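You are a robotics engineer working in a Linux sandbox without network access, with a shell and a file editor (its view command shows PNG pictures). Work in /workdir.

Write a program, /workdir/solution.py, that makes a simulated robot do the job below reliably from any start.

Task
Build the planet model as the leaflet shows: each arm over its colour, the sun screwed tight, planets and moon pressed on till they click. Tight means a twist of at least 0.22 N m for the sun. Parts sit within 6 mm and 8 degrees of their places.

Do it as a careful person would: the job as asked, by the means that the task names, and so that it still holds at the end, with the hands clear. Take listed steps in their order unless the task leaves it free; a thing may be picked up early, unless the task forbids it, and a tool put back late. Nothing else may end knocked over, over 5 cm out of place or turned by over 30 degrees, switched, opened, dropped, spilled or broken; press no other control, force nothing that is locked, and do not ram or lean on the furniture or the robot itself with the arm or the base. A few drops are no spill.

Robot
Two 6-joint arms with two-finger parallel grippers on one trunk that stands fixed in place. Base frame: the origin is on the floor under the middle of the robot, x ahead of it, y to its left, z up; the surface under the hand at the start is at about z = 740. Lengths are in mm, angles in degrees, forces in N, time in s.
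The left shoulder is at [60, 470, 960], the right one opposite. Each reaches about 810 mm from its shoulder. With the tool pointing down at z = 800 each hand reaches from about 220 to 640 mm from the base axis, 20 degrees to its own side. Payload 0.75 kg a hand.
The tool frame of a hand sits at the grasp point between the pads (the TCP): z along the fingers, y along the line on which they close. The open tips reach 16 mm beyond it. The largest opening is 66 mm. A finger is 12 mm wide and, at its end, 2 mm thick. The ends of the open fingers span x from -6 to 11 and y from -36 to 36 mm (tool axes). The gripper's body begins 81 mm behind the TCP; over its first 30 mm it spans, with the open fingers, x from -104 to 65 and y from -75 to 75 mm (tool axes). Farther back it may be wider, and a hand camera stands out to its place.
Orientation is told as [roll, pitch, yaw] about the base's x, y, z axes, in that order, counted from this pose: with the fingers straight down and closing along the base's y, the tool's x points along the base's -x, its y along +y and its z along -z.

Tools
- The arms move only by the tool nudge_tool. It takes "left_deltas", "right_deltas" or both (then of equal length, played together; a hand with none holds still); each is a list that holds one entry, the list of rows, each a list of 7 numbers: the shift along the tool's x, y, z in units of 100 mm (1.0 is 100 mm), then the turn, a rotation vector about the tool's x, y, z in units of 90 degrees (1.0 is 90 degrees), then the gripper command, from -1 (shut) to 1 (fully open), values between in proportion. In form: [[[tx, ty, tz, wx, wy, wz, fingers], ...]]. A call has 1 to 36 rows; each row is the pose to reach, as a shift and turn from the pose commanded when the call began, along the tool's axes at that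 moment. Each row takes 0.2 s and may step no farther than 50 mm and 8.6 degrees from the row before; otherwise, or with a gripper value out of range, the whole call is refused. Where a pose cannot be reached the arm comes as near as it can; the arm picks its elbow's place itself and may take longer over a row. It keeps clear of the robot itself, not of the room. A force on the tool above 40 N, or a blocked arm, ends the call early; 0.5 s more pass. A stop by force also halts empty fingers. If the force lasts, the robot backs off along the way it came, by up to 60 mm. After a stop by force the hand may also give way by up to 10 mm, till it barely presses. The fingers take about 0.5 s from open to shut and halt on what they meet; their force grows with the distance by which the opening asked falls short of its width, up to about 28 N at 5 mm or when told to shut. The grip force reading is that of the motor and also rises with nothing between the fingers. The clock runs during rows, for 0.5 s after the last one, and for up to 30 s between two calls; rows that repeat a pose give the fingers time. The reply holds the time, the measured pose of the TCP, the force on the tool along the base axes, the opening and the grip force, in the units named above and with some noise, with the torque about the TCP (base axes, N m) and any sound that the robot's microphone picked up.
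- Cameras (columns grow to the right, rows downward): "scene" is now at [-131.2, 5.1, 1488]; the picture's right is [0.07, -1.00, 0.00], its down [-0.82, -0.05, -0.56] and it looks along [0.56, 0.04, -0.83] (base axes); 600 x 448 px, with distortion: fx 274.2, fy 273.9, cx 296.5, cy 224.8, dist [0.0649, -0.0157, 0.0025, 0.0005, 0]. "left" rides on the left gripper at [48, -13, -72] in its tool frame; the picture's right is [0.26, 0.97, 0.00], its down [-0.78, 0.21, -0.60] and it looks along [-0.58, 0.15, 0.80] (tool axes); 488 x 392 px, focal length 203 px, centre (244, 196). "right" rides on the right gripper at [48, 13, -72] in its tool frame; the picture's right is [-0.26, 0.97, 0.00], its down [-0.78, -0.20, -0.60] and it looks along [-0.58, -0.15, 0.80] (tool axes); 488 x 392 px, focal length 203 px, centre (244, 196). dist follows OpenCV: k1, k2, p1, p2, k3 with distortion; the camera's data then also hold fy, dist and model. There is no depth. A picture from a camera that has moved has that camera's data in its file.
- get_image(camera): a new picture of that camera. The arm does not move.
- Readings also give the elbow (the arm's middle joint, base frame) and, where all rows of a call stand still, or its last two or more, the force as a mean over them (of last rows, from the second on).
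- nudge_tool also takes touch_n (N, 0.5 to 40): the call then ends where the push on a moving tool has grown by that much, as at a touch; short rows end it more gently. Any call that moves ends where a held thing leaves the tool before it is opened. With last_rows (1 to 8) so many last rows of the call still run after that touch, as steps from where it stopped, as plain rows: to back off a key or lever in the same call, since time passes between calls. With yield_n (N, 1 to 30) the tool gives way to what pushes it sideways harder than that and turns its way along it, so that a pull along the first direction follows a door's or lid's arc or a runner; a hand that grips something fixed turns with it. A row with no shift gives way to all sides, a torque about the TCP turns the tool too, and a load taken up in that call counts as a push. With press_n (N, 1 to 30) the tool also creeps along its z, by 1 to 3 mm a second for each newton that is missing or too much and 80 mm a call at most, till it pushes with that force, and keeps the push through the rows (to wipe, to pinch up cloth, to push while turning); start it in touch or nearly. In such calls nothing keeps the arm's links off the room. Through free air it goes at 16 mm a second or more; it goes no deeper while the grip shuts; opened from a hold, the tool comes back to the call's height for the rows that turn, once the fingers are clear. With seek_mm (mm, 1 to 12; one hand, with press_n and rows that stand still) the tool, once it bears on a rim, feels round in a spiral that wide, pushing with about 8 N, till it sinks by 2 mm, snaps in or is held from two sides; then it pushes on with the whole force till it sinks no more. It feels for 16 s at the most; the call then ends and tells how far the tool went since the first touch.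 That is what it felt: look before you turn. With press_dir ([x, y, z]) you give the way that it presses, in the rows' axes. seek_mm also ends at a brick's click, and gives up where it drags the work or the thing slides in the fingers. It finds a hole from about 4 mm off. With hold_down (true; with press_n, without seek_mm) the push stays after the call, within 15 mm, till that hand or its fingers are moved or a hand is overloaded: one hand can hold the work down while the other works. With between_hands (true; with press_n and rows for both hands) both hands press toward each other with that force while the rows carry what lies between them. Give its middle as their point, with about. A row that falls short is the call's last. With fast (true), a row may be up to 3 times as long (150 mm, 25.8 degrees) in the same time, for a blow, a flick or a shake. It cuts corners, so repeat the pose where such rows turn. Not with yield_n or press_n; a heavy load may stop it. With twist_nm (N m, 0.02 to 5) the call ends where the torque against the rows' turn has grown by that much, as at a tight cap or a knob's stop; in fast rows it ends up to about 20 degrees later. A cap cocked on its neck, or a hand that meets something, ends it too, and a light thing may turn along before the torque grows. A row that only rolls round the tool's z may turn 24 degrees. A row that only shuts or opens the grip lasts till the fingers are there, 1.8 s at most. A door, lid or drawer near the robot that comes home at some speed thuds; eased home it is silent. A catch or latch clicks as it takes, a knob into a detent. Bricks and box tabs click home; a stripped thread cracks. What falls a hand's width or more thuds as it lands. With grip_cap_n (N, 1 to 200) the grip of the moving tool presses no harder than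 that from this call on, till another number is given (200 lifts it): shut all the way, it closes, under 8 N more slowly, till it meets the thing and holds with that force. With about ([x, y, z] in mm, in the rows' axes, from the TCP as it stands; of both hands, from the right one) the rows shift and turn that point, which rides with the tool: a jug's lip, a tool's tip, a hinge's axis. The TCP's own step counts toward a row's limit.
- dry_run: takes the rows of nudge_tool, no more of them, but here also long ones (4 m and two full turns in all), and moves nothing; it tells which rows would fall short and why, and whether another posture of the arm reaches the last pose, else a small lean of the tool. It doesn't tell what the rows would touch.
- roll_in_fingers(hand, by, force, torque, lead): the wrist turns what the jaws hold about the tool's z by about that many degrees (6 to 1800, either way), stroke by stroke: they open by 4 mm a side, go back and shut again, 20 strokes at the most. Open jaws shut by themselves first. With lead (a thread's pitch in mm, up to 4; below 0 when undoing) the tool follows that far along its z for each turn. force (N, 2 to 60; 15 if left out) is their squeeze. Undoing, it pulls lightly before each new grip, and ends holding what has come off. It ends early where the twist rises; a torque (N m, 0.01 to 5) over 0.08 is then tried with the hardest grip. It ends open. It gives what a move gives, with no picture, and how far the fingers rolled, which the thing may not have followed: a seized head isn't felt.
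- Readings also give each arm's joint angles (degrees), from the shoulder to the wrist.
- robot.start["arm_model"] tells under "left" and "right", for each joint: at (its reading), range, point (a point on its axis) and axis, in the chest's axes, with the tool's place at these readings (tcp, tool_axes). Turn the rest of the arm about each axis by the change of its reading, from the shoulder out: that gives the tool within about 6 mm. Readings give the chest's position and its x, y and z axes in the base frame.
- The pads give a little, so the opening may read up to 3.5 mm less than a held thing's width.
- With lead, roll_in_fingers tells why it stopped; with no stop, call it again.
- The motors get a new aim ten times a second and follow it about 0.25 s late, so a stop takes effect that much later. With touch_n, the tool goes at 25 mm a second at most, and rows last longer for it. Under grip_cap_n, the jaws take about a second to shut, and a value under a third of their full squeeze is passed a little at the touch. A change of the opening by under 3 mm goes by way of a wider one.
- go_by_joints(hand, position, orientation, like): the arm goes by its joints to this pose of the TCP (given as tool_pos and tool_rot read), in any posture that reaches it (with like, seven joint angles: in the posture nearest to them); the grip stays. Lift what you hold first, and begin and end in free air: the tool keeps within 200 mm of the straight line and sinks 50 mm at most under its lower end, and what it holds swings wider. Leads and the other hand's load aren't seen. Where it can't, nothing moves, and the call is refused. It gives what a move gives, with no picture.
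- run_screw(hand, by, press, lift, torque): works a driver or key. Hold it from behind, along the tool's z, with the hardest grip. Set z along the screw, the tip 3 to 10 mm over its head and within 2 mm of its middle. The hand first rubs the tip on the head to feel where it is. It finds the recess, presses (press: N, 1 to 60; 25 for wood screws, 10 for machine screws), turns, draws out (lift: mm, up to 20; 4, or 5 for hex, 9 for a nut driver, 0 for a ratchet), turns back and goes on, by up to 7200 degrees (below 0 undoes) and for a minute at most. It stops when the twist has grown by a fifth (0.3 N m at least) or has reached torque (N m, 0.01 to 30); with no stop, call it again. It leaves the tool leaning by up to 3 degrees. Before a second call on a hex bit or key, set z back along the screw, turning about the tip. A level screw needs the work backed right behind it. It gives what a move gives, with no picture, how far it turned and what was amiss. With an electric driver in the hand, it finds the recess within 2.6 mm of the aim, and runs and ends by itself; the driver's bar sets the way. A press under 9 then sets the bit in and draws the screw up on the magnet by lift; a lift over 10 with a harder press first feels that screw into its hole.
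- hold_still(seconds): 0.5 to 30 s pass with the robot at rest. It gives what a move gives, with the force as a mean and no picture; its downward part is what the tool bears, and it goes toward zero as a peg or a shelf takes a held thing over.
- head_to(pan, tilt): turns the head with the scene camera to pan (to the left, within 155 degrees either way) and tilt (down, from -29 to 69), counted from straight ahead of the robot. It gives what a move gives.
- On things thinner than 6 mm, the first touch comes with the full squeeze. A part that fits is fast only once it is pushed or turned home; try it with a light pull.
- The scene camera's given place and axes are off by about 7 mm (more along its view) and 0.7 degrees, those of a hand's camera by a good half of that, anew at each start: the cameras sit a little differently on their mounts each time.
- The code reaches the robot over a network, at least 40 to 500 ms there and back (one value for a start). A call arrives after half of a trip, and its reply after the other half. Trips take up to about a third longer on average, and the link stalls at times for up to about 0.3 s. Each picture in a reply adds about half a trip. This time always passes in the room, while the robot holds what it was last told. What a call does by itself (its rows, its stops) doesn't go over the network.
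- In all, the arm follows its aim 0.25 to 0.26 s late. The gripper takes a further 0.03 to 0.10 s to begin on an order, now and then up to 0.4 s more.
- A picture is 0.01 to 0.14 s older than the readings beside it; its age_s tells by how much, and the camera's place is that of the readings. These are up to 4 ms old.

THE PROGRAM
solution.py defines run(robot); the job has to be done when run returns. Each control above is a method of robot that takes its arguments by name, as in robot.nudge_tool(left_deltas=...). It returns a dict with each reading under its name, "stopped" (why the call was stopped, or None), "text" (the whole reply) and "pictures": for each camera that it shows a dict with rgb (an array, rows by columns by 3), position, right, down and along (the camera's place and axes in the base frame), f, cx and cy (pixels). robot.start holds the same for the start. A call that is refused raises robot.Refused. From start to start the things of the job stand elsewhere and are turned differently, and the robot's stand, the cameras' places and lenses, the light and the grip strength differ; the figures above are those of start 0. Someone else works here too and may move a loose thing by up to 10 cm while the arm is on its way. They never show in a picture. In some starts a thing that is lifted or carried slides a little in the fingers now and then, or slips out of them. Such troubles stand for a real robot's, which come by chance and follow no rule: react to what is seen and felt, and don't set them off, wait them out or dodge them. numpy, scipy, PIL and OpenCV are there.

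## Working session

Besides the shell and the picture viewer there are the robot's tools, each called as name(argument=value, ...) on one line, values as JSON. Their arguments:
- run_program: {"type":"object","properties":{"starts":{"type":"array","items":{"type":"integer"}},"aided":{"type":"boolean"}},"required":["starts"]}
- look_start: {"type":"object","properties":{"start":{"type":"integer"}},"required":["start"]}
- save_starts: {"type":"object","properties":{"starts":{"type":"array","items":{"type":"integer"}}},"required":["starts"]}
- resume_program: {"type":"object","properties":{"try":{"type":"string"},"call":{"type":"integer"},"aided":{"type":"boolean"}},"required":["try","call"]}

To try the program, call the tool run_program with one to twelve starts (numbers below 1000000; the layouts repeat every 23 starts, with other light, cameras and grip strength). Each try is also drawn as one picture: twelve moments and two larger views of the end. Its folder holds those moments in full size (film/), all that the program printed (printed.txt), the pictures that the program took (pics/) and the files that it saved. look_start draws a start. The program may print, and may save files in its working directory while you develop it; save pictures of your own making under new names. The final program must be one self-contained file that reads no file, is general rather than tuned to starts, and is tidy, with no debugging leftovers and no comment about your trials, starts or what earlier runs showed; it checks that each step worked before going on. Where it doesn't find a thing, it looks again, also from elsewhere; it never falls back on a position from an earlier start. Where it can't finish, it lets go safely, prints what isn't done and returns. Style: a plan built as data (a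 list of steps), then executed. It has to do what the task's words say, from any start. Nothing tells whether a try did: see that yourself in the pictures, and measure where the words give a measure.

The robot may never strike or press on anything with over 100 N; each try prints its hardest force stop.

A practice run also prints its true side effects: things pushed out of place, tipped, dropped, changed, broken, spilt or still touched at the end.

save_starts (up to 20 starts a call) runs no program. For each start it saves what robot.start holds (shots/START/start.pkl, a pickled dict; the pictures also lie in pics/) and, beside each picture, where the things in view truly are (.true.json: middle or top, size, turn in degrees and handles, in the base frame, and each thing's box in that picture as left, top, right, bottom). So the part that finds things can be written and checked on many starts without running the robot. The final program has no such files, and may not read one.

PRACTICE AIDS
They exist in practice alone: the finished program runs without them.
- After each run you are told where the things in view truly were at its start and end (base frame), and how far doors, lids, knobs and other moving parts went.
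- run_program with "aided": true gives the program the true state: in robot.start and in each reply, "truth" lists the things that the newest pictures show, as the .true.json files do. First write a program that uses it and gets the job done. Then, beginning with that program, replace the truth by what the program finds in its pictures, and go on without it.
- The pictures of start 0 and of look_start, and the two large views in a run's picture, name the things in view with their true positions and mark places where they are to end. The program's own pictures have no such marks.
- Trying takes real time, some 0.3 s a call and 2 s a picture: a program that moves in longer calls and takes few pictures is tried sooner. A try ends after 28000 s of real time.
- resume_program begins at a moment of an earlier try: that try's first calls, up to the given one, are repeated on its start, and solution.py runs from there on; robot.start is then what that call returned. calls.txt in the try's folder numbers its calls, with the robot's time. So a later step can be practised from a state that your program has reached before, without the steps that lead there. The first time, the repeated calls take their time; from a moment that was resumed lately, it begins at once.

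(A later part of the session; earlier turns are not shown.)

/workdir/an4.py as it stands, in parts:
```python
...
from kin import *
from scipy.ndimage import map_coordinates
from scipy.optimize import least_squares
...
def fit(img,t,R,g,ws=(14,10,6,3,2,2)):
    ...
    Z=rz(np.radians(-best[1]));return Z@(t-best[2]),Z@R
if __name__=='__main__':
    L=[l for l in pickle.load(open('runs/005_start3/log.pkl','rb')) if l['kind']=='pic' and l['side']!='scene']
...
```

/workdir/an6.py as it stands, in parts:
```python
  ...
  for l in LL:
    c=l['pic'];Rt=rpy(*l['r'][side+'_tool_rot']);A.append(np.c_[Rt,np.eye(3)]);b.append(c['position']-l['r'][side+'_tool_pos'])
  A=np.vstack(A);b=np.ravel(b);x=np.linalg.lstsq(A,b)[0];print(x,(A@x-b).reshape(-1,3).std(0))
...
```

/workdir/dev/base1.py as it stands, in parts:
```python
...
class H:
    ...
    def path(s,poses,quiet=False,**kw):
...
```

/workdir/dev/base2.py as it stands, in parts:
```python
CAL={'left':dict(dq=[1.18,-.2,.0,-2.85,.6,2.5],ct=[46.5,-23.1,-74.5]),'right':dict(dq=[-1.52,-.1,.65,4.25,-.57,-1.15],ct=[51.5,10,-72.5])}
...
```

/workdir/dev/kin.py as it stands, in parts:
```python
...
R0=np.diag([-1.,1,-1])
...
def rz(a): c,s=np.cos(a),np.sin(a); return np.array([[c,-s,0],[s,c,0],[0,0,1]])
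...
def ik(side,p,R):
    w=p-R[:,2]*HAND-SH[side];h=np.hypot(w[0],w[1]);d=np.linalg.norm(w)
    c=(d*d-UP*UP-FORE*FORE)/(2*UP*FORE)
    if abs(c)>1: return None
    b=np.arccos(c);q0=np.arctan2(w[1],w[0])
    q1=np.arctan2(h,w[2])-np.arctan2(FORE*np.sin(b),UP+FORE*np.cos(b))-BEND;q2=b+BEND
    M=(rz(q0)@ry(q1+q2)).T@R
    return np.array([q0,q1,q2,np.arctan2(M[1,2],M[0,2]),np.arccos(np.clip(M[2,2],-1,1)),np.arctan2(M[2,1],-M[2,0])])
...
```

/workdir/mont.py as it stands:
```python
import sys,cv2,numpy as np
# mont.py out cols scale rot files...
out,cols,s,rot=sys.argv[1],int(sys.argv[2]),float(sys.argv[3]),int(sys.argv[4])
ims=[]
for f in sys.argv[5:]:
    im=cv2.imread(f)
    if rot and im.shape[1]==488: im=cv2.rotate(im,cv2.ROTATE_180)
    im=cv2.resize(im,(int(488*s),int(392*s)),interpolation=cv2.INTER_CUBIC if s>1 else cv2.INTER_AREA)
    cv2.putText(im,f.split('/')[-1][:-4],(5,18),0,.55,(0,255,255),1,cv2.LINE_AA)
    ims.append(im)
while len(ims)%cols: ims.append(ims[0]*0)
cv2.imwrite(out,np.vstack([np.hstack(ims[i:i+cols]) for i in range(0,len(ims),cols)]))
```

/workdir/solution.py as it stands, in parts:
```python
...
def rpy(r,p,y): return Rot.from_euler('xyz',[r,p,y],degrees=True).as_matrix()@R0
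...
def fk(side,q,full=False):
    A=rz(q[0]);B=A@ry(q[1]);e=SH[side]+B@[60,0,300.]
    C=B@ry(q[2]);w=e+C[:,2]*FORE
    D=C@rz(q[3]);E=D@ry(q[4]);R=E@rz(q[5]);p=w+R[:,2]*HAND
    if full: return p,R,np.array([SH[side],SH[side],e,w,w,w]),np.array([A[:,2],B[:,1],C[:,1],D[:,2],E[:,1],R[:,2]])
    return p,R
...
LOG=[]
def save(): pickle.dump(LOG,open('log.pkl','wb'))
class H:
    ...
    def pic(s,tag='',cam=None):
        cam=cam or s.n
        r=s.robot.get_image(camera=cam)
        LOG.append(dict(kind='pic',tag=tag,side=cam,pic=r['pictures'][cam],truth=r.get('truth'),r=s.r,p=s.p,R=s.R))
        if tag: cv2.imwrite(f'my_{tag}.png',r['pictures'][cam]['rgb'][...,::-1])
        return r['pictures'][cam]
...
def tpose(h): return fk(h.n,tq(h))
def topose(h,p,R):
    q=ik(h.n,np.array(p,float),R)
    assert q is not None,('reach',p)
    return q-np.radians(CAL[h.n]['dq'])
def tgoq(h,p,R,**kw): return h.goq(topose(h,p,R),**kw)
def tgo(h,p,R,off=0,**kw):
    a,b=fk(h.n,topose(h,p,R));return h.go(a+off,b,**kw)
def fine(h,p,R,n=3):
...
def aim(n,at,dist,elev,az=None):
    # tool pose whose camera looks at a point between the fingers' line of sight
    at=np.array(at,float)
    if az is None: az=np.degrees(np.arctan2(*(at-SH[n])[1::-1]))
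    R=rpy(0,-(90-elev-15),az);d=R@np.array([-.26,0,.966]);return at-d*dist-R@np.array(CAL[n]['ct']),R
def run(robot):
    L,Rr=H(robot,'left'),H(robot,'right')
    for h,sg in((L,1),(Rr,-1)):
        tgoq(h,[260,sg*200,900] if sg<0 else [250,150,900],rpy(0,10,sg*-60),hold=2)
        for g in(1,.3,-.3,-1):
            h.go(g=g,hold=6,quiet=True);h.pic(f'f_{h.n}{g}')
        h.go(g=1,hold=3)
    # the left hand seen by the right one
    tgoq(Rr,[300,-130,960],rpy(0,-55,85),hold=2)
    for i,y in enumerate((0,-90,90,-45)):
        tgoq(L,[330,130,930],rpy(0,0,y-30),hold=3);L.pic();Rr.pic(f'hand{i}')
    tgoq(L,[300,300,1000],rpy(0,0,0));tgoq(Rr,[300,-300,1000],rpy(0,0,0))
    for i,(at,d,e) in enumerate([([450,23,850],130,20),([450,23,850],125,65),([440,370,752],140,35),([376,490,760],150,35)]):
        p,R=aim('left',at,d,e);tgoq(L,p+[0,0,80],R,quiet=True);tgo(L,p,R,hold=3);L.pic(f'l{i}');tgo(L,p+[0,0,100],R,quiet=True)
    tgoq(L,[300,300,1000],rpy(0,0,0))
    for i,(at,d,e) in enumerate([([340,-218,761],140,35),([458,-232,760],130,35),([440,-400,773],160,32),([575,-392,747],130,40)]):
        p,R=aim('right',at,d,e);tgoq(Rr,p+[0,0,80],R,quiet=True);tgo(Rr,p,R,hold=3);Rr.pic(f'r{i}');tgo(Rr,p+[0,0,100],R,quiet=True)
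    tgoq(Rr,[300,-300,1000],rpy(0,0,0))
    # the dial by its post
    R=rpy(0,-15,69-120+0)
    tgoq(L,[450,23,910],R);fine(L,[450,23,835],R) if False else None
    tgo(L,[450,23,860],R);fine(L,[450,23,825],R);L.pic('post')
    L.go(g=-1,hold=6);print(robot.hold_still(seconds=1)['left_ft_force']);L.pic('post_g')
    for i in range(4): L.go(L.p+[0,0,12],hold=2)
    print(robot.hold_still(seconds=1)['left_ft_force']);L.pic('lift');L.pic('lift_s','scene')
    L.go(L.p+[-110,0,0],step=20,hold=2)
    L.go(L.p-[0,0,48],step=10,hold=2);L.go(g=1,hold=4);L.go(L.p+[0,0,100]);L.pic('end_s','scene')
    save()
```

View /workdir/v/a.png

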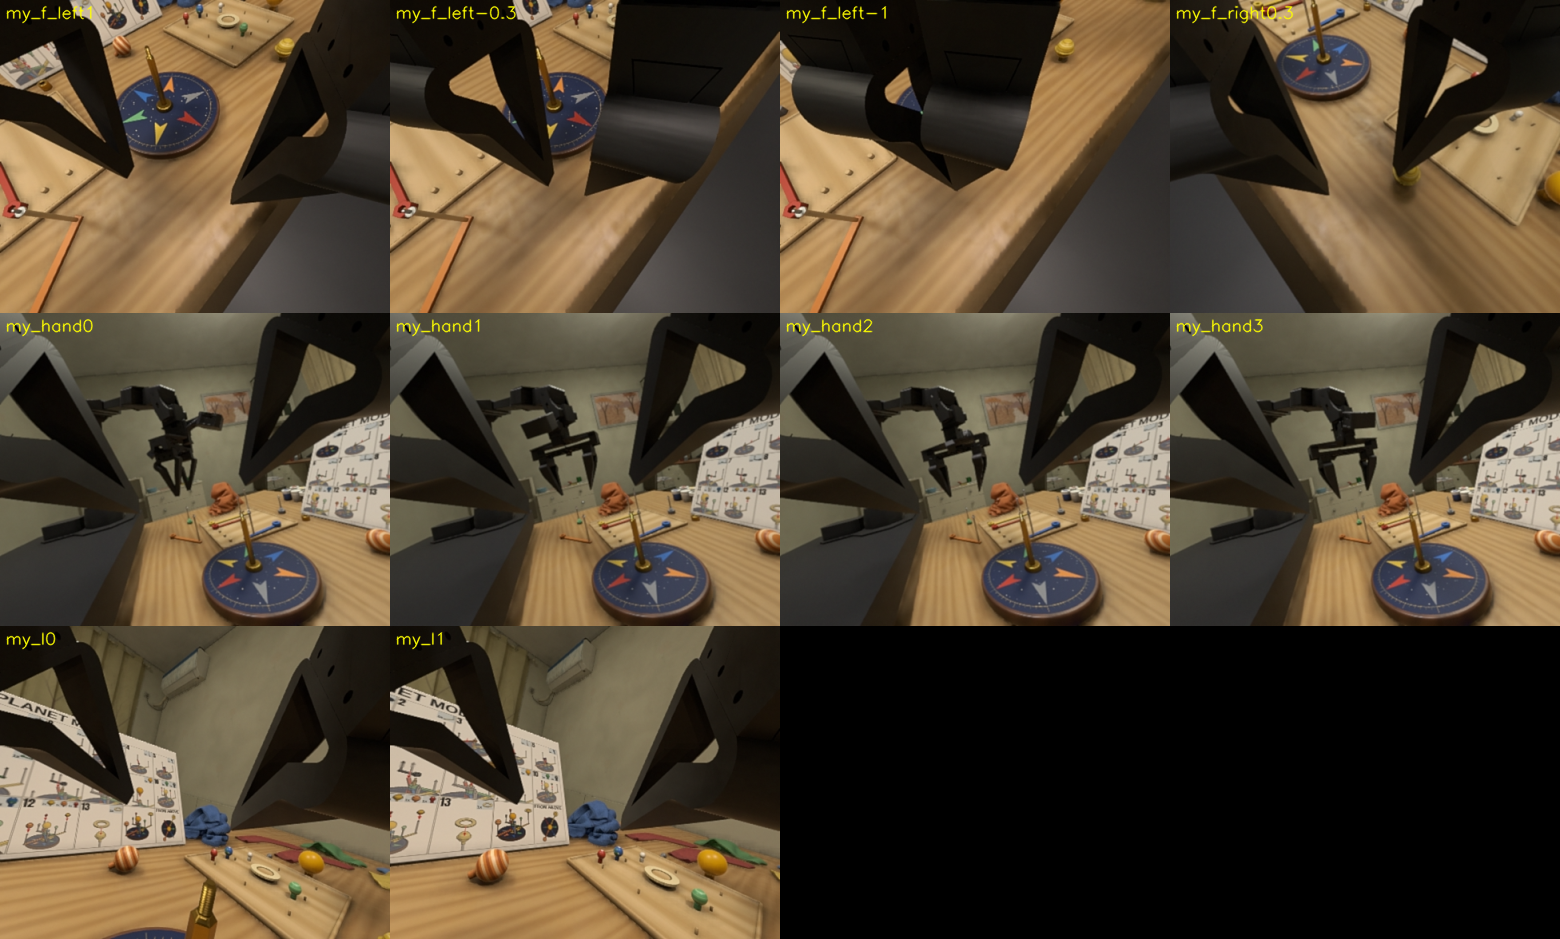

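```bash
cd /workdir; python3 - <<'E'
s=open('solution.py').read()
i=s.index("def run(robot)")
s=s[:i]+'''def run(robot):
    L,Rr=H(robot,'left'),H(robot,'right')
    try: go(robot,L,Rr)
    finally: save()
def go(robot,L,Rr):
    for h,sg in((L,1),(Rr,-1)):
        tgoq(h,[330,sg*300,930] if sg>0 else [330,-290,900],rpy(0,15,sg*-60) if sg>0 else rpy(0,20,-20),hold=2,quiet=True)
        for g in(1,.3,-.3,-1):
            h.go(g=g,hold=4,quiet=True);h.pic(f'f_{h.n}{g}')
        h.go(g=1,hold=3,quiet=True)
    tgoq(Rr,[300,-40,990],rpy(0,-38,85),hold=2)
    for i,y in enumerate((-5,-95,85)):
        tgoq(L,[290,110,975],rpy(0,0,y),hold=3,quiet=True);L.pic();Rr.pic(f'hand{i}')
    tgoq(L,[300,300,1000],rpy(0,0,0),quiet=True);tgoq(Rr,[300,-300,1000],rpy(0,0,0),quiet=True)
    for h,at,d,e,az in [(L,[450,23,820],170,30,-30),(L,[440,370,752],140,45,-50),(L,[376,490,760],150,45,-20),(Rr,[340,-218,761],140,45,60),(Rr,[458,-232,760],130,45,50),(Rr,[475,-390,773],160,40,30),(Rr,[575,-392,747],130,45,30)]:
        p,R=aim(h.n,at,d,e,az);tgoq(h,p+[0,0,60],R,quiet=True);tgoq(h,p,R,hold=3,quiet=True);h.pic(f'o{len(LOG)}');tgoq(h,p+[0,0,70],R,quiet=True)
    tgoq(Rr,[300,-300,1000],rpy(0,0,0),quiet=True);tgoq(L,[350,200,1000],rpy(0,0,0),quiet=True)
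    R=rpy(0,-15,69-120+30)
    tgoq(L,[450,23,910],R);fine(L,[450,23,825],R);L.pic('post')
    L.go(g=-1,hold=6);print(robot.hold_still(seconds=1)['left_ft_force']);L.pic('post_g')
    for i in range(4): L.go(L.p+[0,0,12],hold=2)
    print(robot.hold_still(seconds=1)['left_ft_force']);L.pic('lift');L.pic('lift_s','scene')
    L.go(L.p+[-110,0,0],step=20,hold=2)
    L.go(L.p-[0,0,48],step=10,hold=2);L.go(g=1,hold=4);L.go(L.p+[0,0,100]);L.pic('end_s','scene')
'''
open('solution.py','w').write(s)
E
```

```text
(no output)
```

run_program(starts=[3], aided=true)

```text
start 3: the program crashed; ended at 89 s after 65 calls; force stops 0; side effects: none; picture: runs/007_start3/film.png
truly, at the start (base frame, mm): star dial middle [450.0, 23.0, 802.0], turned 69.0 degrees; yellow arm middle [513.0, 370.0, 799.0], turned 0.0 degrees; orange arm middle [323.0, 332.0, 785.0], turned -56.0 degrees; red arm middle [486.0, 330.0, 791.0], turned 0.0 degrees; blue arm middle [531.0, 198.0, 786.0], turned -174.0 degrees; green arm middle [376.0, 517.0, 772.0], turned 83.0 degrees; grey arm middle [694.0, 310.0, 768.0], turned 52.0 degrees; planet ring middle [520.0, -250.0, 757.0], turned -90.0 degrees; brass collar middle [678.0, 193.0, 747.0], turned 102.0 degrees; yellow planet middle [340.0, -218.0, 761.0], turned -80.0 degrees; orange planet middle [642.0, 5.0, 758.0], turned -61.0 degrees; red planet middle [612.0, -186.0, 758.0], turned -111.0 degrees; blue planet middle [607.0, -234.0, 760.0], turned 74.0 degrees; white moon middle [581.0, -292.0, 756.0], turned -137.0 degrees; green planet middle [458.0, -232.0, 760.0], turned -93.0 degrees; grey planet middle [575.0, -392.0, 747.0], turned -34.0 degrees
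truly, at the end (base frame, mm): star dial middle [450.0, 23.0, 802.0], turned 69.0 degrees; yellow arm middle [513.0, 370.0, 799.0], turned 0.0 degrees; orange arm middle [323.0, 332.0, 785.0], turned -56.0 degrees; red arm middle [486.0, 330.0, 791.0], turned 0.0 degrees; blue arm middle [531.0, 198.0, 786.0], turned -174.0 degrees; green arm middle [376.0, 517.0, 772.0], turned 83.0 degrees; grey arm middle [694.0, 310.0, 768.0], turned 52.0 degrees; planet ring middle [520.0, -250.0, 757.0], turned -90.0 degrees; brass collar middle [678.0, 193.0, 747.0], turned 102.0 degrees; yellow planet middle [340.0, -218.0, 761.0], turned -80.0 degrees; orange planet middle [642.0, 5.0, 758.0], turned -61.0 degrees; red planet middle [612.0, -186.0, 758.0], turned -111.0 degrees; blue planet middle [607.0, -234.0, 760.0], turned 74.0 degrees; white moon middle [581.0, -292.0, 756.0], turned -137.0 degrees; green planet middle [458.0, -232.0, 760.0], turned -93.0 degrees; grey planet middle [575.0, -392.0, 747.0], turned -34.0 degrees
right t 28.2 cmd [294.9 -38.5 988.5] err [ -1.5  -1.7 -13.6] rot [-1.7  0.9 -0.2] F [2.3, 2.1, -1.3] w 65.9 []
left t 89.2 cmd [449.2  19.  909.9] err [-1.2  4.8  2.8] rot [0.3 0.4 0.4] F [-3.3, 5.7, 0.3] w 66.2 []
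Traceback (most recent call last):
  File "solution.py", line 95, in run
    try: go(robot,L,Rr)
         ~~^^^^^^^^^^^^
  File "solution.py", line 111, in go
    tgoq(L,[450,23,910],R);fine(L,[450,23,825],R);L.pic('post')
                           ~~~~^^^^^^^^^^^^^^^^^^
  File "solution.py", line 83, in fine
    h.path([(a+[0,0,30]+t*6,b)]*3+[(a+np.array([0,0,30*s])+t*6*max(0,2*s-1),b) for s in(.75,.5,.3,.15,.05,0,0)],quiet=True)
    ~~~~~~^^^^^^^^^^^^^^^^^^^^^^^^^^^^^^^^^^^^^^^^^^^^^^^^^^^^^^^^^^^^^^^^^^^^^^^^^^^^^^^^^^^^^^^^^^^^^^^^^^^^^^^^^^^^^^^^^
  File "solution.py", line 38, in path
    s.r=s.robot.nudge_tool(**{s.n+'_deltas':[rows]},**kw)
        ~~~~~~~~~~~~~~~~~~^^^^^^^^^^^^^^^^^^^^^^^^^^^^^^^
Refused: row 1 steps farther than a row can; nothing moved
```

```bash
cd /workdir; ls -l --time-style=full-iso runs/007*/solution.py runs/007*/log.pkl; python3 mont.py v/a.png 4 0.85 1 runs/007_start3/my_{o*,post,post_g,lift,lift_s,end_s}.png
```

```text
-rw-r--r-- 1 agent agent 12299756 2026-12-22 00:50:46.455430116 +0000 runs/007_start3/log.pkl
-rw-r--r-- 1 agent agent     6940 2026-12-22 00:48:25.323167949 +0000 runs/007_start3/solution.py[ WARN:0@0.041] global loadsave.cpp:275 findDecoder imread_('runs/007_start3/my_post.png'): can't open/read file: check file path/integrity
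Traceback (most recent call last):
  File "/workdir/mont.py", line 7, in <module>
    if rot and im.shape[1]==488: im=cv2.rotate(im,cv2.ROTATE_180)
               ^^^^^^^^
AttributeError: 'NoneType' object has no attribute 'shape'
```

View /workdir/v/a.png

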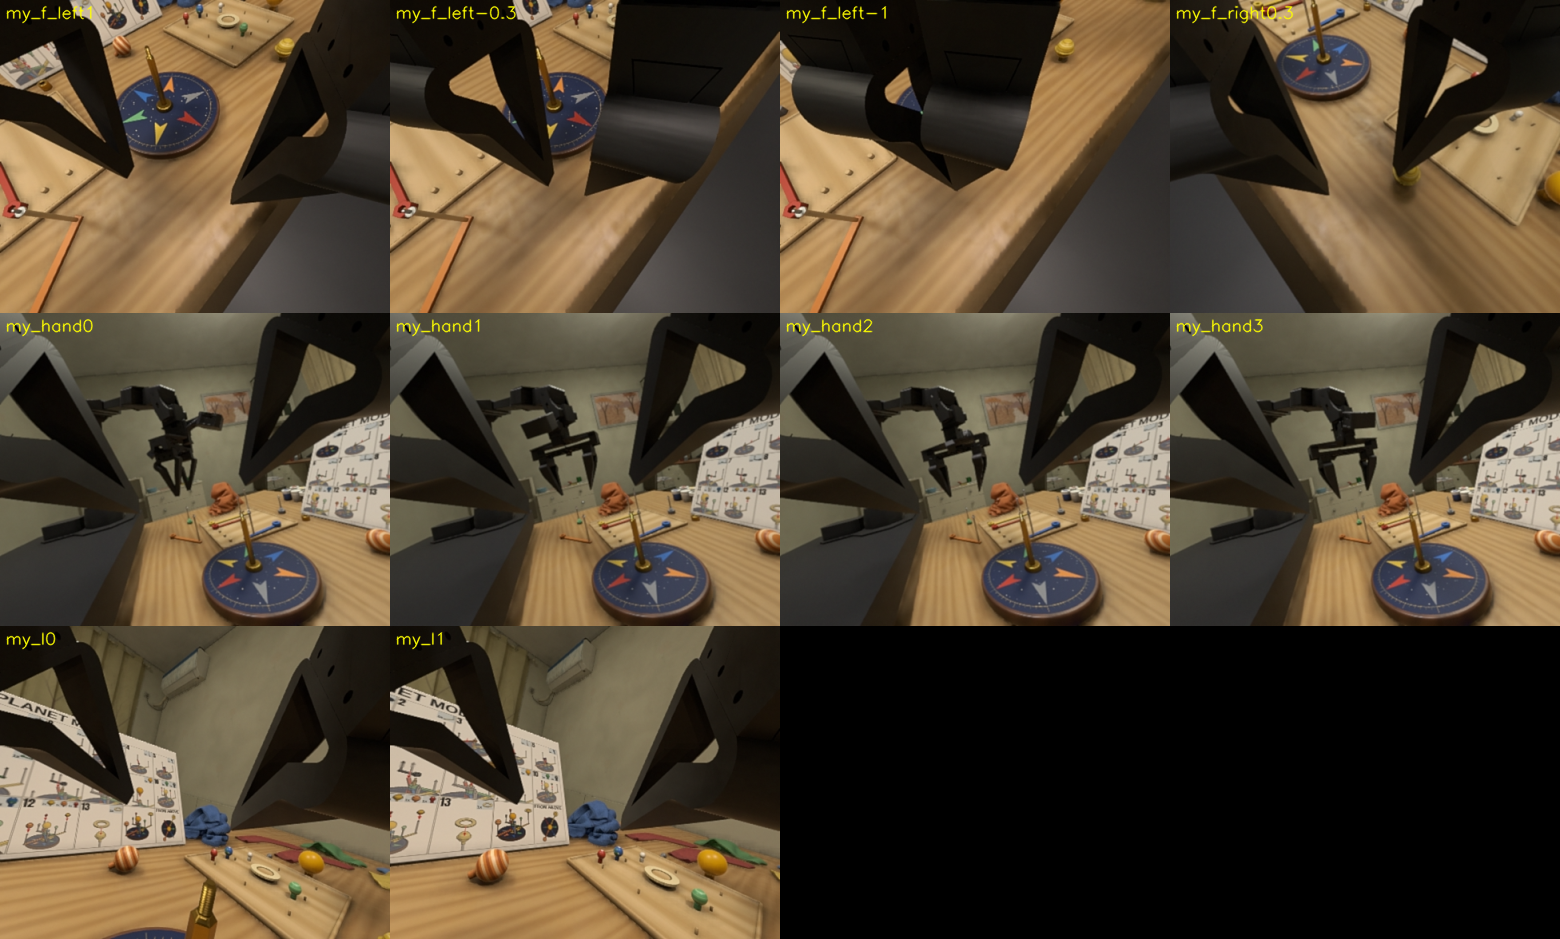

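```bash
cd /workdir; python3 - <<'E'
s=open('solution.py').read()
i=s.index("def go(robot,L,Rr)")
s=s[:i]+'''def go(robot,L,Rr):
    L.p=np.array([449.2,19,909.9]);L.R=fk('left',topose(L,[450,23,910],rpy(0,-15,-21)))[1]
    R=rpy(0,-15,69-120+30)
    tgo(L,[450,23,850],R);fine(L,[450,23,825],R);L.pic('post')
    L.go(g=-1,hold=6);print(robot.hold_still(seconds=1)['left_ft_force']);L.pic('post_g')
    for i in range(4): L.go(L.p+[0,0,12],hold=2)
    print(robot.hold_still(seconds=1)['left_ft_force']);L.pic('lift');L.pic('lift_s','scene')
    L.go(L.p+[-110,0,0],step=20,hold=2)
    L.go(L.p-[0,0,48],step=10,hold=2);L.go(g=1,hold=4);L.go(L.p+[0,0,100]);L.pic('end_s','scene')
'''
open('solution.py','w').write(s)
E
python3 mont.py v/b.png 4 0.85 1 runs/007_start3/my_o*.png; tail -3 runs/007_start3/calls.txt
```

```text
62 84.9 s nudge_tool
63 87.4 s nudge_tool
64 89.2 s nudge_tool
```

resume_program(try="007_start3", call=64, aided=true)

```text
start 3: the program ran to its end; ended at 116 s after 20 calls; force stops 0; side effects: none; picture: runs/008_start3/film.png
truly, at the start (base frame, mm): star dial middle [450.0, 23.0, 802.0], turned 69.0 degrees; yellow arm middle [513.0, 370.0, 799.0], turned 0.0 degrees; orange arm middle [323.0, 332.0, 785.0], turned -56.0 degrees; red arm middle [486.0, 330.0, 791.0], turned 0.0 degrees; blue arm middle [531.0, 198.0, 786.0], turned -174.0 degrees; green arm middle [376.0, 517.0, 772.0], turned 83.0 degrees; grey arm middle [694.0, 310.0, 768.0], turned 52.0 degrees; planet ring middle [520.0, -250.0, 757.0], turned -90.0 degrees; brass collar middle [678.0, 193.0, 747.0], turned 102.0 degrees; yellow planet middle [340.0, -218.0, 761.0], turned -80.0 degrees; orange planet middle [642.0, 5.0, 758.0], turned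 -61.0 degrees; red planet middle [612.0, -186.0, 758.0], turned -111.0 degrees; blue planet middle [607.0, -234.0, 760.0], turned 74.0 degrees; white moon middle [581.0, -292.0, 756.0], turned -137.0 degrees; green planet middle [458.0, -232.0, 760.0], turned -93.0 degrees; grey planet middle [575.0, -392.0, 747.0], turned -34.0 degrees
truly, at the end (base frame, mm): star dial middle [341.0, 30.0, 802.0], turned 69.0 degrees; yellow arm middle [513.0, 370.0, 799.0], turned 0.0 degrees; orange arm middle [323.0, 332.0, 785.0], turned -56.0 degrees; red arm middle [486.0, 330.0, 791.0], turned 0.0 degrees; blue arm middle [531.0, 198.0, 786.0], turned -174.0 degrees; green arm middle [376.0, 517.0, 772.0], turned 83.0 degrees; grey arm middle [694.0, 310.0, 768.0], turned 52.0 degrees; planet ring middle [520.0, -250.0, 757.0], turned -90.0 degrees; yellow planet middle [340.0, -218.0, 761.0], turned -80.0 degrees; red planet middle [612.0, -186.0, 758.0], turned -111.0 degrees; blue planet middle [607.0, -234.0, 760.0], turned 74.0 degrees; white moon middle [581.0, -292.0, 756.0], turned -137.0 degrees; green planet middle [458.0, -232.0, 760.0], turned -93.0 degrees; grey planet middle [575.0, -392.0, 747.0], turned -34.0 degrees; sun middle [475.0, -390.0, 773.0], turned 149.0 degrees; parts board middle [520.0, -250.0, 749.0], turned -90.0 degrees
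left t 89.3 cmd [448.7  18.5 849.8] err [ 1.1 -0.1  6.7] rot [-0.6 -0.2  0.4] F [1.4, -1.2, 1.5] w 66.1 []
  fine [-2.51  1.06 -8.19] [ 0.61  0.38 -0.15]
  fine [ 0.12 -0.81  0.78] [-0.11 -0.2   0.1 ]
  fine [-0.1   0.87  0.11] [-0.06 -0.03 -0.1 ]
left t 99.9 cmd [446.   18.6 817.4] err [ 2.7 -0.7  5.6] rot [-0.3 -0.3  0.2] F [0.4, -0.1, 10.6] w 9.5 []
[0.5, -1.1, 8.8]
left t 102.9 cmd [446.   18.6 829.4] err [ 2.4 -0.4 -6.3] rot [-0.3 -0.2  0.2] F [5.1, -3.1, -4.2] w 9.5 []
left t 104.2 cmd [446.   18.6 841.4] err [ -1.2   3.5 -18.1] rot [0.8 1.  0.7] F [0.8, 0.1, -7.4] w 9.5 []
left t 105.4 cmd [446.   18.6 853.4] err [ -4.4   7.  -29.8] rot [1.8 2.  1.2] F [0.6, -0.8, -10.8] w 9.6 []
left t 106.6 cmd [446.   18.6 865.4] err [ -5.8   9.2 -37.7] rot [3.1 2.5 0.2] F [-1.6, 2.8, -13.7] w 9.5 []
[-0.3, 1.7, -13.1]
left t 110.9 cmd [336.   18.6 865.4] err [  0.7   9.6 -38.5] rot [3.6 2.  1.2] F [7.2, -10.1, -11.5] w 9.6 []
left t 113.0 cmd [336.   18.6 817.4] err [4.7 5.3 5.8] rot [ 0.7 -0.2  0.7] F [-3.1, 8.1, 13.4] w 9.6 []
left t 115.0 cmd [336.   18.6 817.4] err [ 1.9 -0.3  5.2] rot [-0.4 -0.3  0.1] F [-1.8, 2.8, 0.7] w 65.6 []
left t 116.2 cmd [336.   18.6 917.4] err [ -0.9   4.1 -17.1] rot [1.7 0.4 0.3] F [0.6, 0.9, -2.5] w 65.6 []
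```

View /workdir/v/b.png

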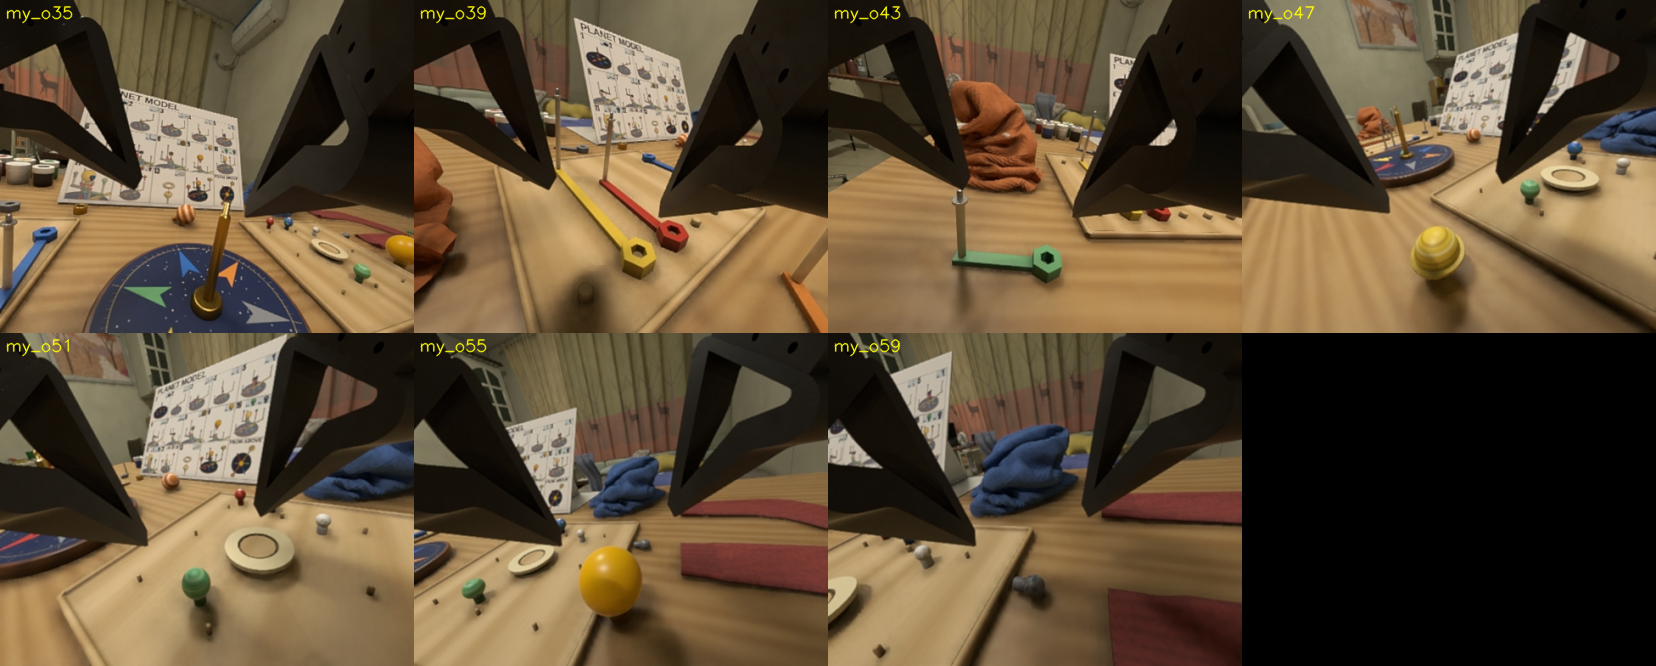

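```bash
cd /workdir; cat > an7.py <<'E'
import sys;sys.path.insert(0,'dev')
from kin import *
exec(open('dev/base2.py').read())
np.set_printoptions(precision=2,suppress=True,linewidth=170)
CM={'left':np.array([[.2565,.9665,0],[-.7757,.2055,-.5967],[-.577,.153,.802]]).T,'right':np.array([[-.2565,.9665,0],[-.7757,-.2055,-.5967],[-.577,-.153,.802]]).T}
CM={k:Rot.from_matrix(v).as_matrix() for k,v in CM.items()}
CR={'left':[-.44,.45,.35],'right':[-.5,.42,.32]}
def tool(l,s): return fk(s,ik(s,np.array(l['r'][s+'_tool_pos']),rpy(*l['r'][s+'_tool_rot']))+np.radians(CAL[s]['dq']))
def cam(l):
    s=l['side'];p,R=tool(l,s);return p+R@CAL[s]['ct'],R@CM[s]@Rot.from_rotvec(CR[s],degrees=True).as_matrix()
def plane(l,o,u,v,ur,vr,px,grid,gam=1):
    t,R=cam(l);U,V=np.meshgrid(np.arange(*ur,1/px),np.arange(vr[1],vr[0],-1/px));X=(o+U[...,None]*u+V[...,None]*v-t)@R;uv=(X[...,:2]/X[...,2:]*203+[244,196]).astype('f4')
    im=cv2.remap(l['pic']['rgb'],uv[...,0],uv[...,1],cv2.INTER_CUBIC)[...,::-1];im=(255*(im/255)**gam).astype('u1').copy();g=im.copy()
    for a in range(-300,1300,grid):
        if ur[0]<a<ur[1]: x=int((a-ur[0])*px);cv2.line(g,(x,0),(x,2000),(255,255,0),1);cv2.putText(im,str(a),(x+2,12),0,.35,(255,0,0));cv2.putText(g,str(a),(x+2,12),0,.35,(255,0,0))
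        if vr[0]<a<vr[1]: y=int((vr[1]-a)*px);cv2.line(g,(0,y),(2000,y),(255,255,0),1);cv2.putText(im,str(a),(0,y-2),0,.35,(255,0,0));cv2.putText(g,str(a),(0,y-2),0,.35,(255,0,0))
    return cv2.addWeighted(im,.75,g,.25,0)
def side(l,xy,ur,vr,px,grid=10):
    t,R=cam(l);o=np.r_[xy,0.];d=o-t;d[2]=0;d/=np.linalg.norm(d);return plane(l,o,np.cross(d,[0,0,1]),np.array([0,0,1.]),ur,vr,px,grid)
def hcat(ims):
    h=max(i.shape[0] for i in ims);return np.hstack([np.pad(i,((0,h-i.shape[0]),(0,4),(0,0))) for i in ims])
if __name__=='__main__':
    A=pickle.load(open('runs/007_start3/log.pkl','rb'));P={l['tag']:l for l in A if l['kind']=='pic'}
    B={l['tag']:l for l in pickle.load(open('runs/006_start3/log.pkl','rb')) if l['kind']=='pic'} if 0 else None
    ims=[]
    for tag,ax in(('hand0',0),('hand1',1),('hand2',1)):
        i=[k for k,l in enumerate(A) if l.get('tag')==tag][0];p,R=tool(A[i-1],'left')
        ims.append(plane(A[i],p,R[:,ax],-R[:,2],(-125,100) if ax==0 else (-90,90),(-30,230),2.7,20,.45))
    cv2.imwrite('v/a.png',hcat(ims))
    ims=[side(P['o35'],[450,23],(-25,25),(750,875),6),side(P['o43'],[379.9,548],(-15,100),(728,815),6),side(P['o47'],[340,-218],(-30,30),(730,800),6),side(P['o51'],[458,-232],(-20,20),(735,785),6)]
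    cv2.imwrite('v/b.png',hcat(ims))
E
python3 an7.py
```

```text
(no output)
```

View /workdir/v/a.png

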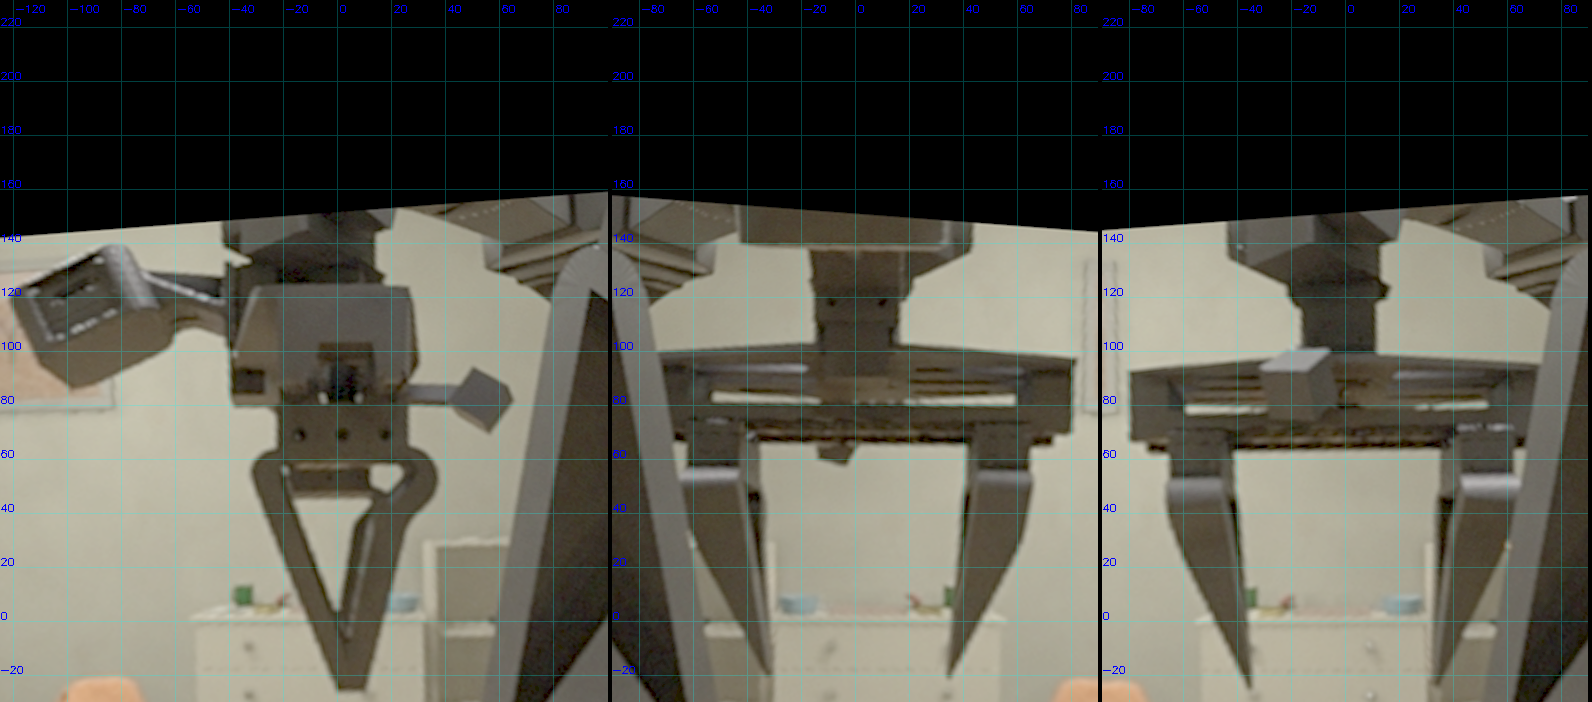

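View /workdir/v/b.png

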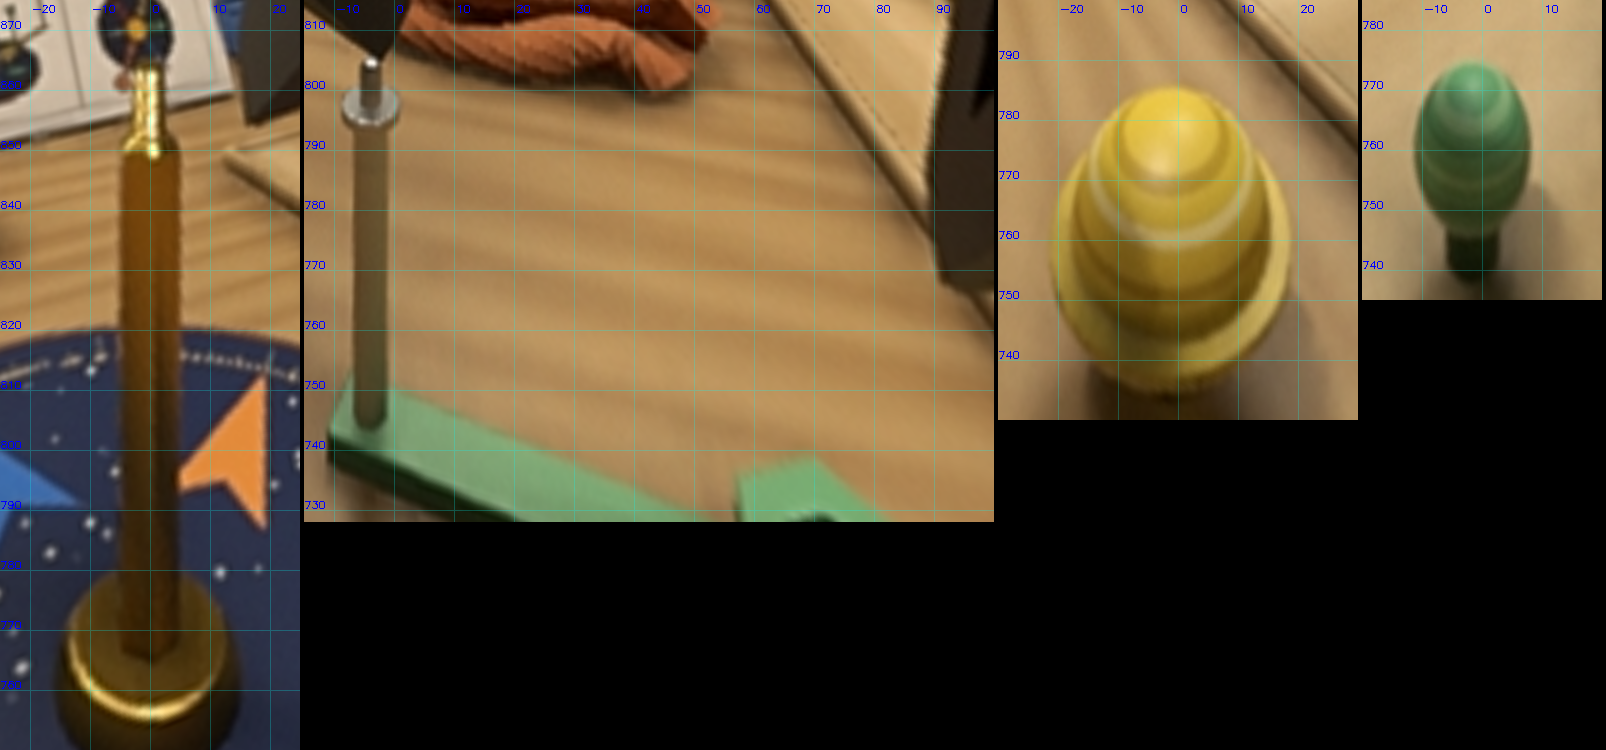

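```bash
cd /workdir; tail -8 runs/008_start3/calls.txt | tr '\n' ';'; python3 - <<'E'
import re
s=open('an4.py').read()
s=s[s.index('from scipy.ndimage'):s.index("if __name__")]
a=open('an7.py').read()
s+=a[a.index("CM={'left'"):a.index("def plane")]
s+='''
def see_dial(h,D,yaw,tag=''):
    h.pic(tag);l=LOG[-1];t,Rc=cam(l);Z=rz(np.radians(yaw));D=np.array([D[0],D[1],760.5])
    td,Rd=Z.T@(t-D),Z.T@Rc
    td,Rd,m,n,ok,e,bias=fit(l['pic']['rgb'],td,Rd,[82,35.9,11.3,45.85],(8,6,4,3,2,2));td=td*.995
    W=Rc@Rd.T;top=t+W@(np.array([0,0,92.])-td);yaw=np.degrees(np.arctan2(W[1,0],W[0,0]))
    print('dial',ok.sum(),round(e,2),'hex top',top.round(2),'yaw',round(yaw,2),'axis',W[:,2].round(4));return top,yaw
def show(h,tag=''):
    p,R=tpose(h);print('   ',tag,p.round(1),Rot.from_matrix(R@R0).as_euler('xyz',degrees=True).round(1),'F',h.r[h.n+'_ft_force'],h.r[h.n+'_torque'],h.r[h.n+'_gripper_width'])
def resume(h,tr,idx):
    l=[l for l in pickle.load(open(f'/workdir/runs/{tr}/log.pkl','rb')) if l['kind']=='move' and l['side']==h.n]
    if l: h.p,h.R=l[idx]['p'],l[idx]['R']
'''
open('dev/base3.py','w').write(s)
E
cat dev/kin.py dev/base[123].py > solution.py; cat >> solution.py <<'E'
def run(robot):
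    L,Rr=H(robot,'left'),H(robot,'right')
    try: go(robot,L,Rr)
    finally: save()
def go(robot,L,Rr):
    resume(L,'008_start3',-1)
    top,yaw=see_dial(L,[341,30],69)
    R=rpy(0,0,yaw-90);tgo(L,[*top[:2],870],R);tgo(L,[*top[:2],840],R);fine(L,[*top[:2],825],R);L.go(g=-1,hold=6)
    q=ik('left',L.p,L.R)
    for j,amp in enumerate([1.5,3,3,3,3,6]):
        for a in(.33,.66,1,.5,0,-.33,-.66,-1,-.5,0):
            dq=np.zeros(6);dq[j]=np.radians(a*amp);L.path([fk('left',q+dq)]*3,quiet=True);LOG[-1]['tag']=('k',j,a*amp)
    L.go(g=1,hold=4);L.go(L.p+[0,0,100]);top,yaw=see_dial(L,[341,30],69)
    R=rpy(0,0,30);hub=np.array([435.4,370,746+2+16])
    tgoq(L,hub+[0,0,150],R);L.g=.25;tgo(L,hub+[0,0,40],R);fine(L,hub+[0,0,15],R);L.pic('y0');L.go(L.p-[0,0,15],step=5,hold=2);show(L);L.pic('y1')
    L.go(g=-1,hold=5);show(L);L.go(L.p+[0,0,60],step=15);L.go(L.p+[0,0,80],hold=2);L.pic('y2')
    R=rpy(0,0,yaw+60+30);tgoq(L,top+[0,0,80],R);tgo(L,top+[0,0,50],R);fine(L,top+[0,0,12+18+4],R);see_dial(L,top,yaw,'y3')
    for i in range(22):
        L.go(L.p-[0,0,5],hold=1,quiet=True);show(L,i)
        if i in(3,6):L.pic(f'y4{i}')
    L.pic('y5')
E
```

```text
77 108.3 s hold_still;78 108.4 s get_image;79 108.6 s get_image;80 110.9 s nudge_tool;81 113.0 s nudge_tool;82 115.0 s nudge_tool;83 116.2 s nudge_tool;84 116.3 s get_image;
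```

resume_program(try="008_start3", call=84, aided=true)

```text
start 3: the program ran to its end; ended at 265 s after 114 calls; force stops 0; side effects: orrery saturn arm is still touched; orrery base is still touched; picture: runs/009_start3/film.png
truly, at the start (base frame, mm): star dial middle [450.0, 23.0, 802.0], turned 69.0 degrees; yellow arm middle [513.0, 370.0, 799.0], turned 0.0 degrees; orange arm middle [323.0, 332.0, 785.0], turned -56.0 degrees; red arm middle [486.0, 330.0, 791.0], turned 0.0 degrees; blue arm middle [531.0, 198.0, 786.0], turned -174.0 degrees; green arm middle [376.0, 517.0, 772.0], turned 83.0 degrees; grey arm middle [694.0, 310.0, 768.0], turned 52.0 degrees; planet ring middle [520.0, -250.0, 757.0], turned -90.0 degrees; brass collar middle [678.0, 193.0, 747.0], turned 102.0 degrees; yellow planet middle [340.0, -218.0, 761.0], turned -80.0 degrees; orange planet middle [642.0, 5.0, 758.0], turned -61.0 degrees; red planet middle [612.0, -186.0, 758.0], turned -111.0 degrees; blue planet middle [607.0, -234.0, 760.0], turned 74.0 degrees; white moon middle [581.0, -292.0, 756.0], turned -137.0 degrees; green planet middle [458.0, -232.0, 760.0], turned -93.0 degrees; grey planet middle [575.0, -392.0, 747.0], turned -34.0 degrees
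truly, at the end (base frame, mm): star dial middle [341.0, 30.0, 802.0], turned 69.0 degrees; yellow arm middle [292.0, 88.0, 822.0], turned 130.0 degrees; orange arm middle [323.0, 332.0, 785.0], turned -56.0 degrees; red arm middle [482.0, 331.0, 791.0], turned 0.0 degrees; green arm middle [376.0, 517.0, 772.0], turned 83.0 degrees; grey arm middle [694.0, 310.0, 768.0], turned 52.0 degrees; planet ring middle [520.0, -250.0, 757.0], turned -90.0 degrees; brass collar middle [678.0, 193.0, 747.0], turned 102.0 degrees; yellow planet middle [340.0, -218.0, 761.0], turned -80.0 degrees; orange planet middle [642.0, 5.0, 758.0], turned -61.0 degrees; red planet middle [612.0, -186.0, 758.0], turned -111.0 degrees; blue planet middle [607.0, -234.0, 760.0], turned 74.0 degrees; white moon middle [581.0, -292.0, 756.0], turned -137.0 degrees; green planet middle [458.0, -232.0, 760.0], turned -93.0 degrees; grey planet middle [575.0, -392.0, 747.0], turned -34.0 degrees; sun middle [475.0, -390.0, 773.0], turned 149.0 degrees
]
left t 229.8 cmd [406.  119.5 924.6] err [0.2 2.4 3.2] rot [-0.3 -0.2  0.3] F [-3.4, 4.0, -0.6] w 21.2 []
left t 232.1 cmd [341.1  27.1 930.4] err [0.1 4.  2.7] rot [-0.3 -0.2  0.6] F [-3.2, 5.7, -1.4] w 21.2 []
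left t 233.1 cmd [341.   27.  900.4] err [0.6 0.6 6.9] rot [-0.4 -0.5  0.2] F [-0.3, -0.9, 1.3] w 21.2 []
  fine [-2.35  0.29 -6.44] [0.48 0.52 0.02]
  fine [ 0.45 -0.18 -0.27] [ 0.02  0.14 -0.01]
  fine [-0.85 -0.27  0.42] [-0.12 -0.01  0.1 ]
dial 112 0.07 hex top [340.68  29.81 851.89] yaw 69.6 axis [-0.  0.  1.]
    0 [341.8  29.3 881.3] [ -0.   -0.  159.6] F [1.1, -0.4, 1.5] [0.09, 0.01, -0.01] 21.2
    1 [341.9  29.1 876.2] [ -0.    0.1 159.6] F [1.1, -1.2, 0.9] [0.12, 0.05, -0.03] 21.2
    2 [342.3  28.3 871.3] [ -0.    0.1 159.6] F [0.5, -0.8, 1.6] [0.12, 0.02, 0.02] 21.2
    3 [341.2  29.2 868. ] [ -0.   -0.  159.7] F [-0.1, 0.7, 6.9] [0.18, 0.12, 0.01] 21.2
    4 [340.4  29.4 860.4] [ -0.2  -0.4 159.7] F [-1.2, 2.0, 2.2] [0.2, 0.06, 0.0] 21.2
    5 [340.3  29.4 855.5] [ -0.2  -0.3 159.6] F [-2.3, 1.6, 2.7] [0.19, 0.05, -0.05] 21.2
    6 [340.   29.5 848.4] [ -0.4  -0.5 159.7] F [-2.3, 3.5, 0.5] [0.11, 0.07, 0.01] 21.2
    7 [340.3  29.1 845.8] [ -0.2  -0.3 159.7] F [-1.4, 2.3, 3.0] [0.14, 0.08, -0.03] 21.2
    8 [340.3  29.4 840.2] [ -0.3  -0.3 159.7] F [-1.2, 0.5, 2.7] [0.1, 0.11, -0.01] 21.2
    9 [340.1  29.4 835.4] [ -0.2  -0.3 159.8] F [-1.1, 1.1, 3.3] [0.14, 0.09, 0.0] 21.2
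    10 [340.1  29.4 830.5] [ -0.2  -0.3 159.9] F [-1.2, 2.1, 2.9] [0.11, 0.07, 0.02] 21.2
    11 [340.2  29.3 826.2] [ -0.2  -0.3 159.9] F [-0.2, 0.8, 2.1] [0.12, 0.12, -0.01] 21.2
    12 [340.5  29.3 819.6] [ -0.3  -0.4 159.9] F [-1.7, 2.1, 2.4] [0.14, 0.13, 0.03] 21.2
    13 [340.2  29.4 814.9] [ -0.3  -0.5 160. ] F [-1.1, 3.3, 3.2] [0.15, 0.13, 0.0] 21.2
    14 [340.3  29.2 809.7] [ -0.3  -0.5 160. ] F [-1.3, 2.1, 3.1] [0.17, 0.14, 0.0] 21.2
    15 [340.5  29.3 805. ] [ -0.3  -0.5 160. ] F [-1.2, 3.6, 3.9] [0.13, 0.1, 0.03] 21.2
    16 [340.5  29.3 798.7] [ -0.5  -0.6 160.1] F [-2.5, 3.7, 2.8] [0.08, 0.09, 0.01] 21.2
    17 [340.5  29.3 795. ] [ -0.4  -0.4 160.1] F [-1.3, 2.6, 3.7] [0.12, 0.11, 0.01] 21.2
    18 [340.5  29.3 790.6] [ -0.4  -0.4 160.1] F [-1.6, 1.9, 3.0] [0.17, 0.08, 0.02] 21.2
    19 [340.6  29.2 785.8] [ -0.4  -0.4 160.1] F [-2.0, 3.1, 8.5] [0.2, 0.22, 0.03] 21.2
    20 [340.8  29.1 785.8] [ -0.4  -0.3 160.1] F [-3.3, 6.0, 15.9] [0.47, 0.54, 0.02] 21.2
    21 [340.9  29.  785.7] [ -0.4  -0.3 160.1] F [-5.4, 8.0, 20.1] [1.03, 0.81, 0.0] 21.2
```

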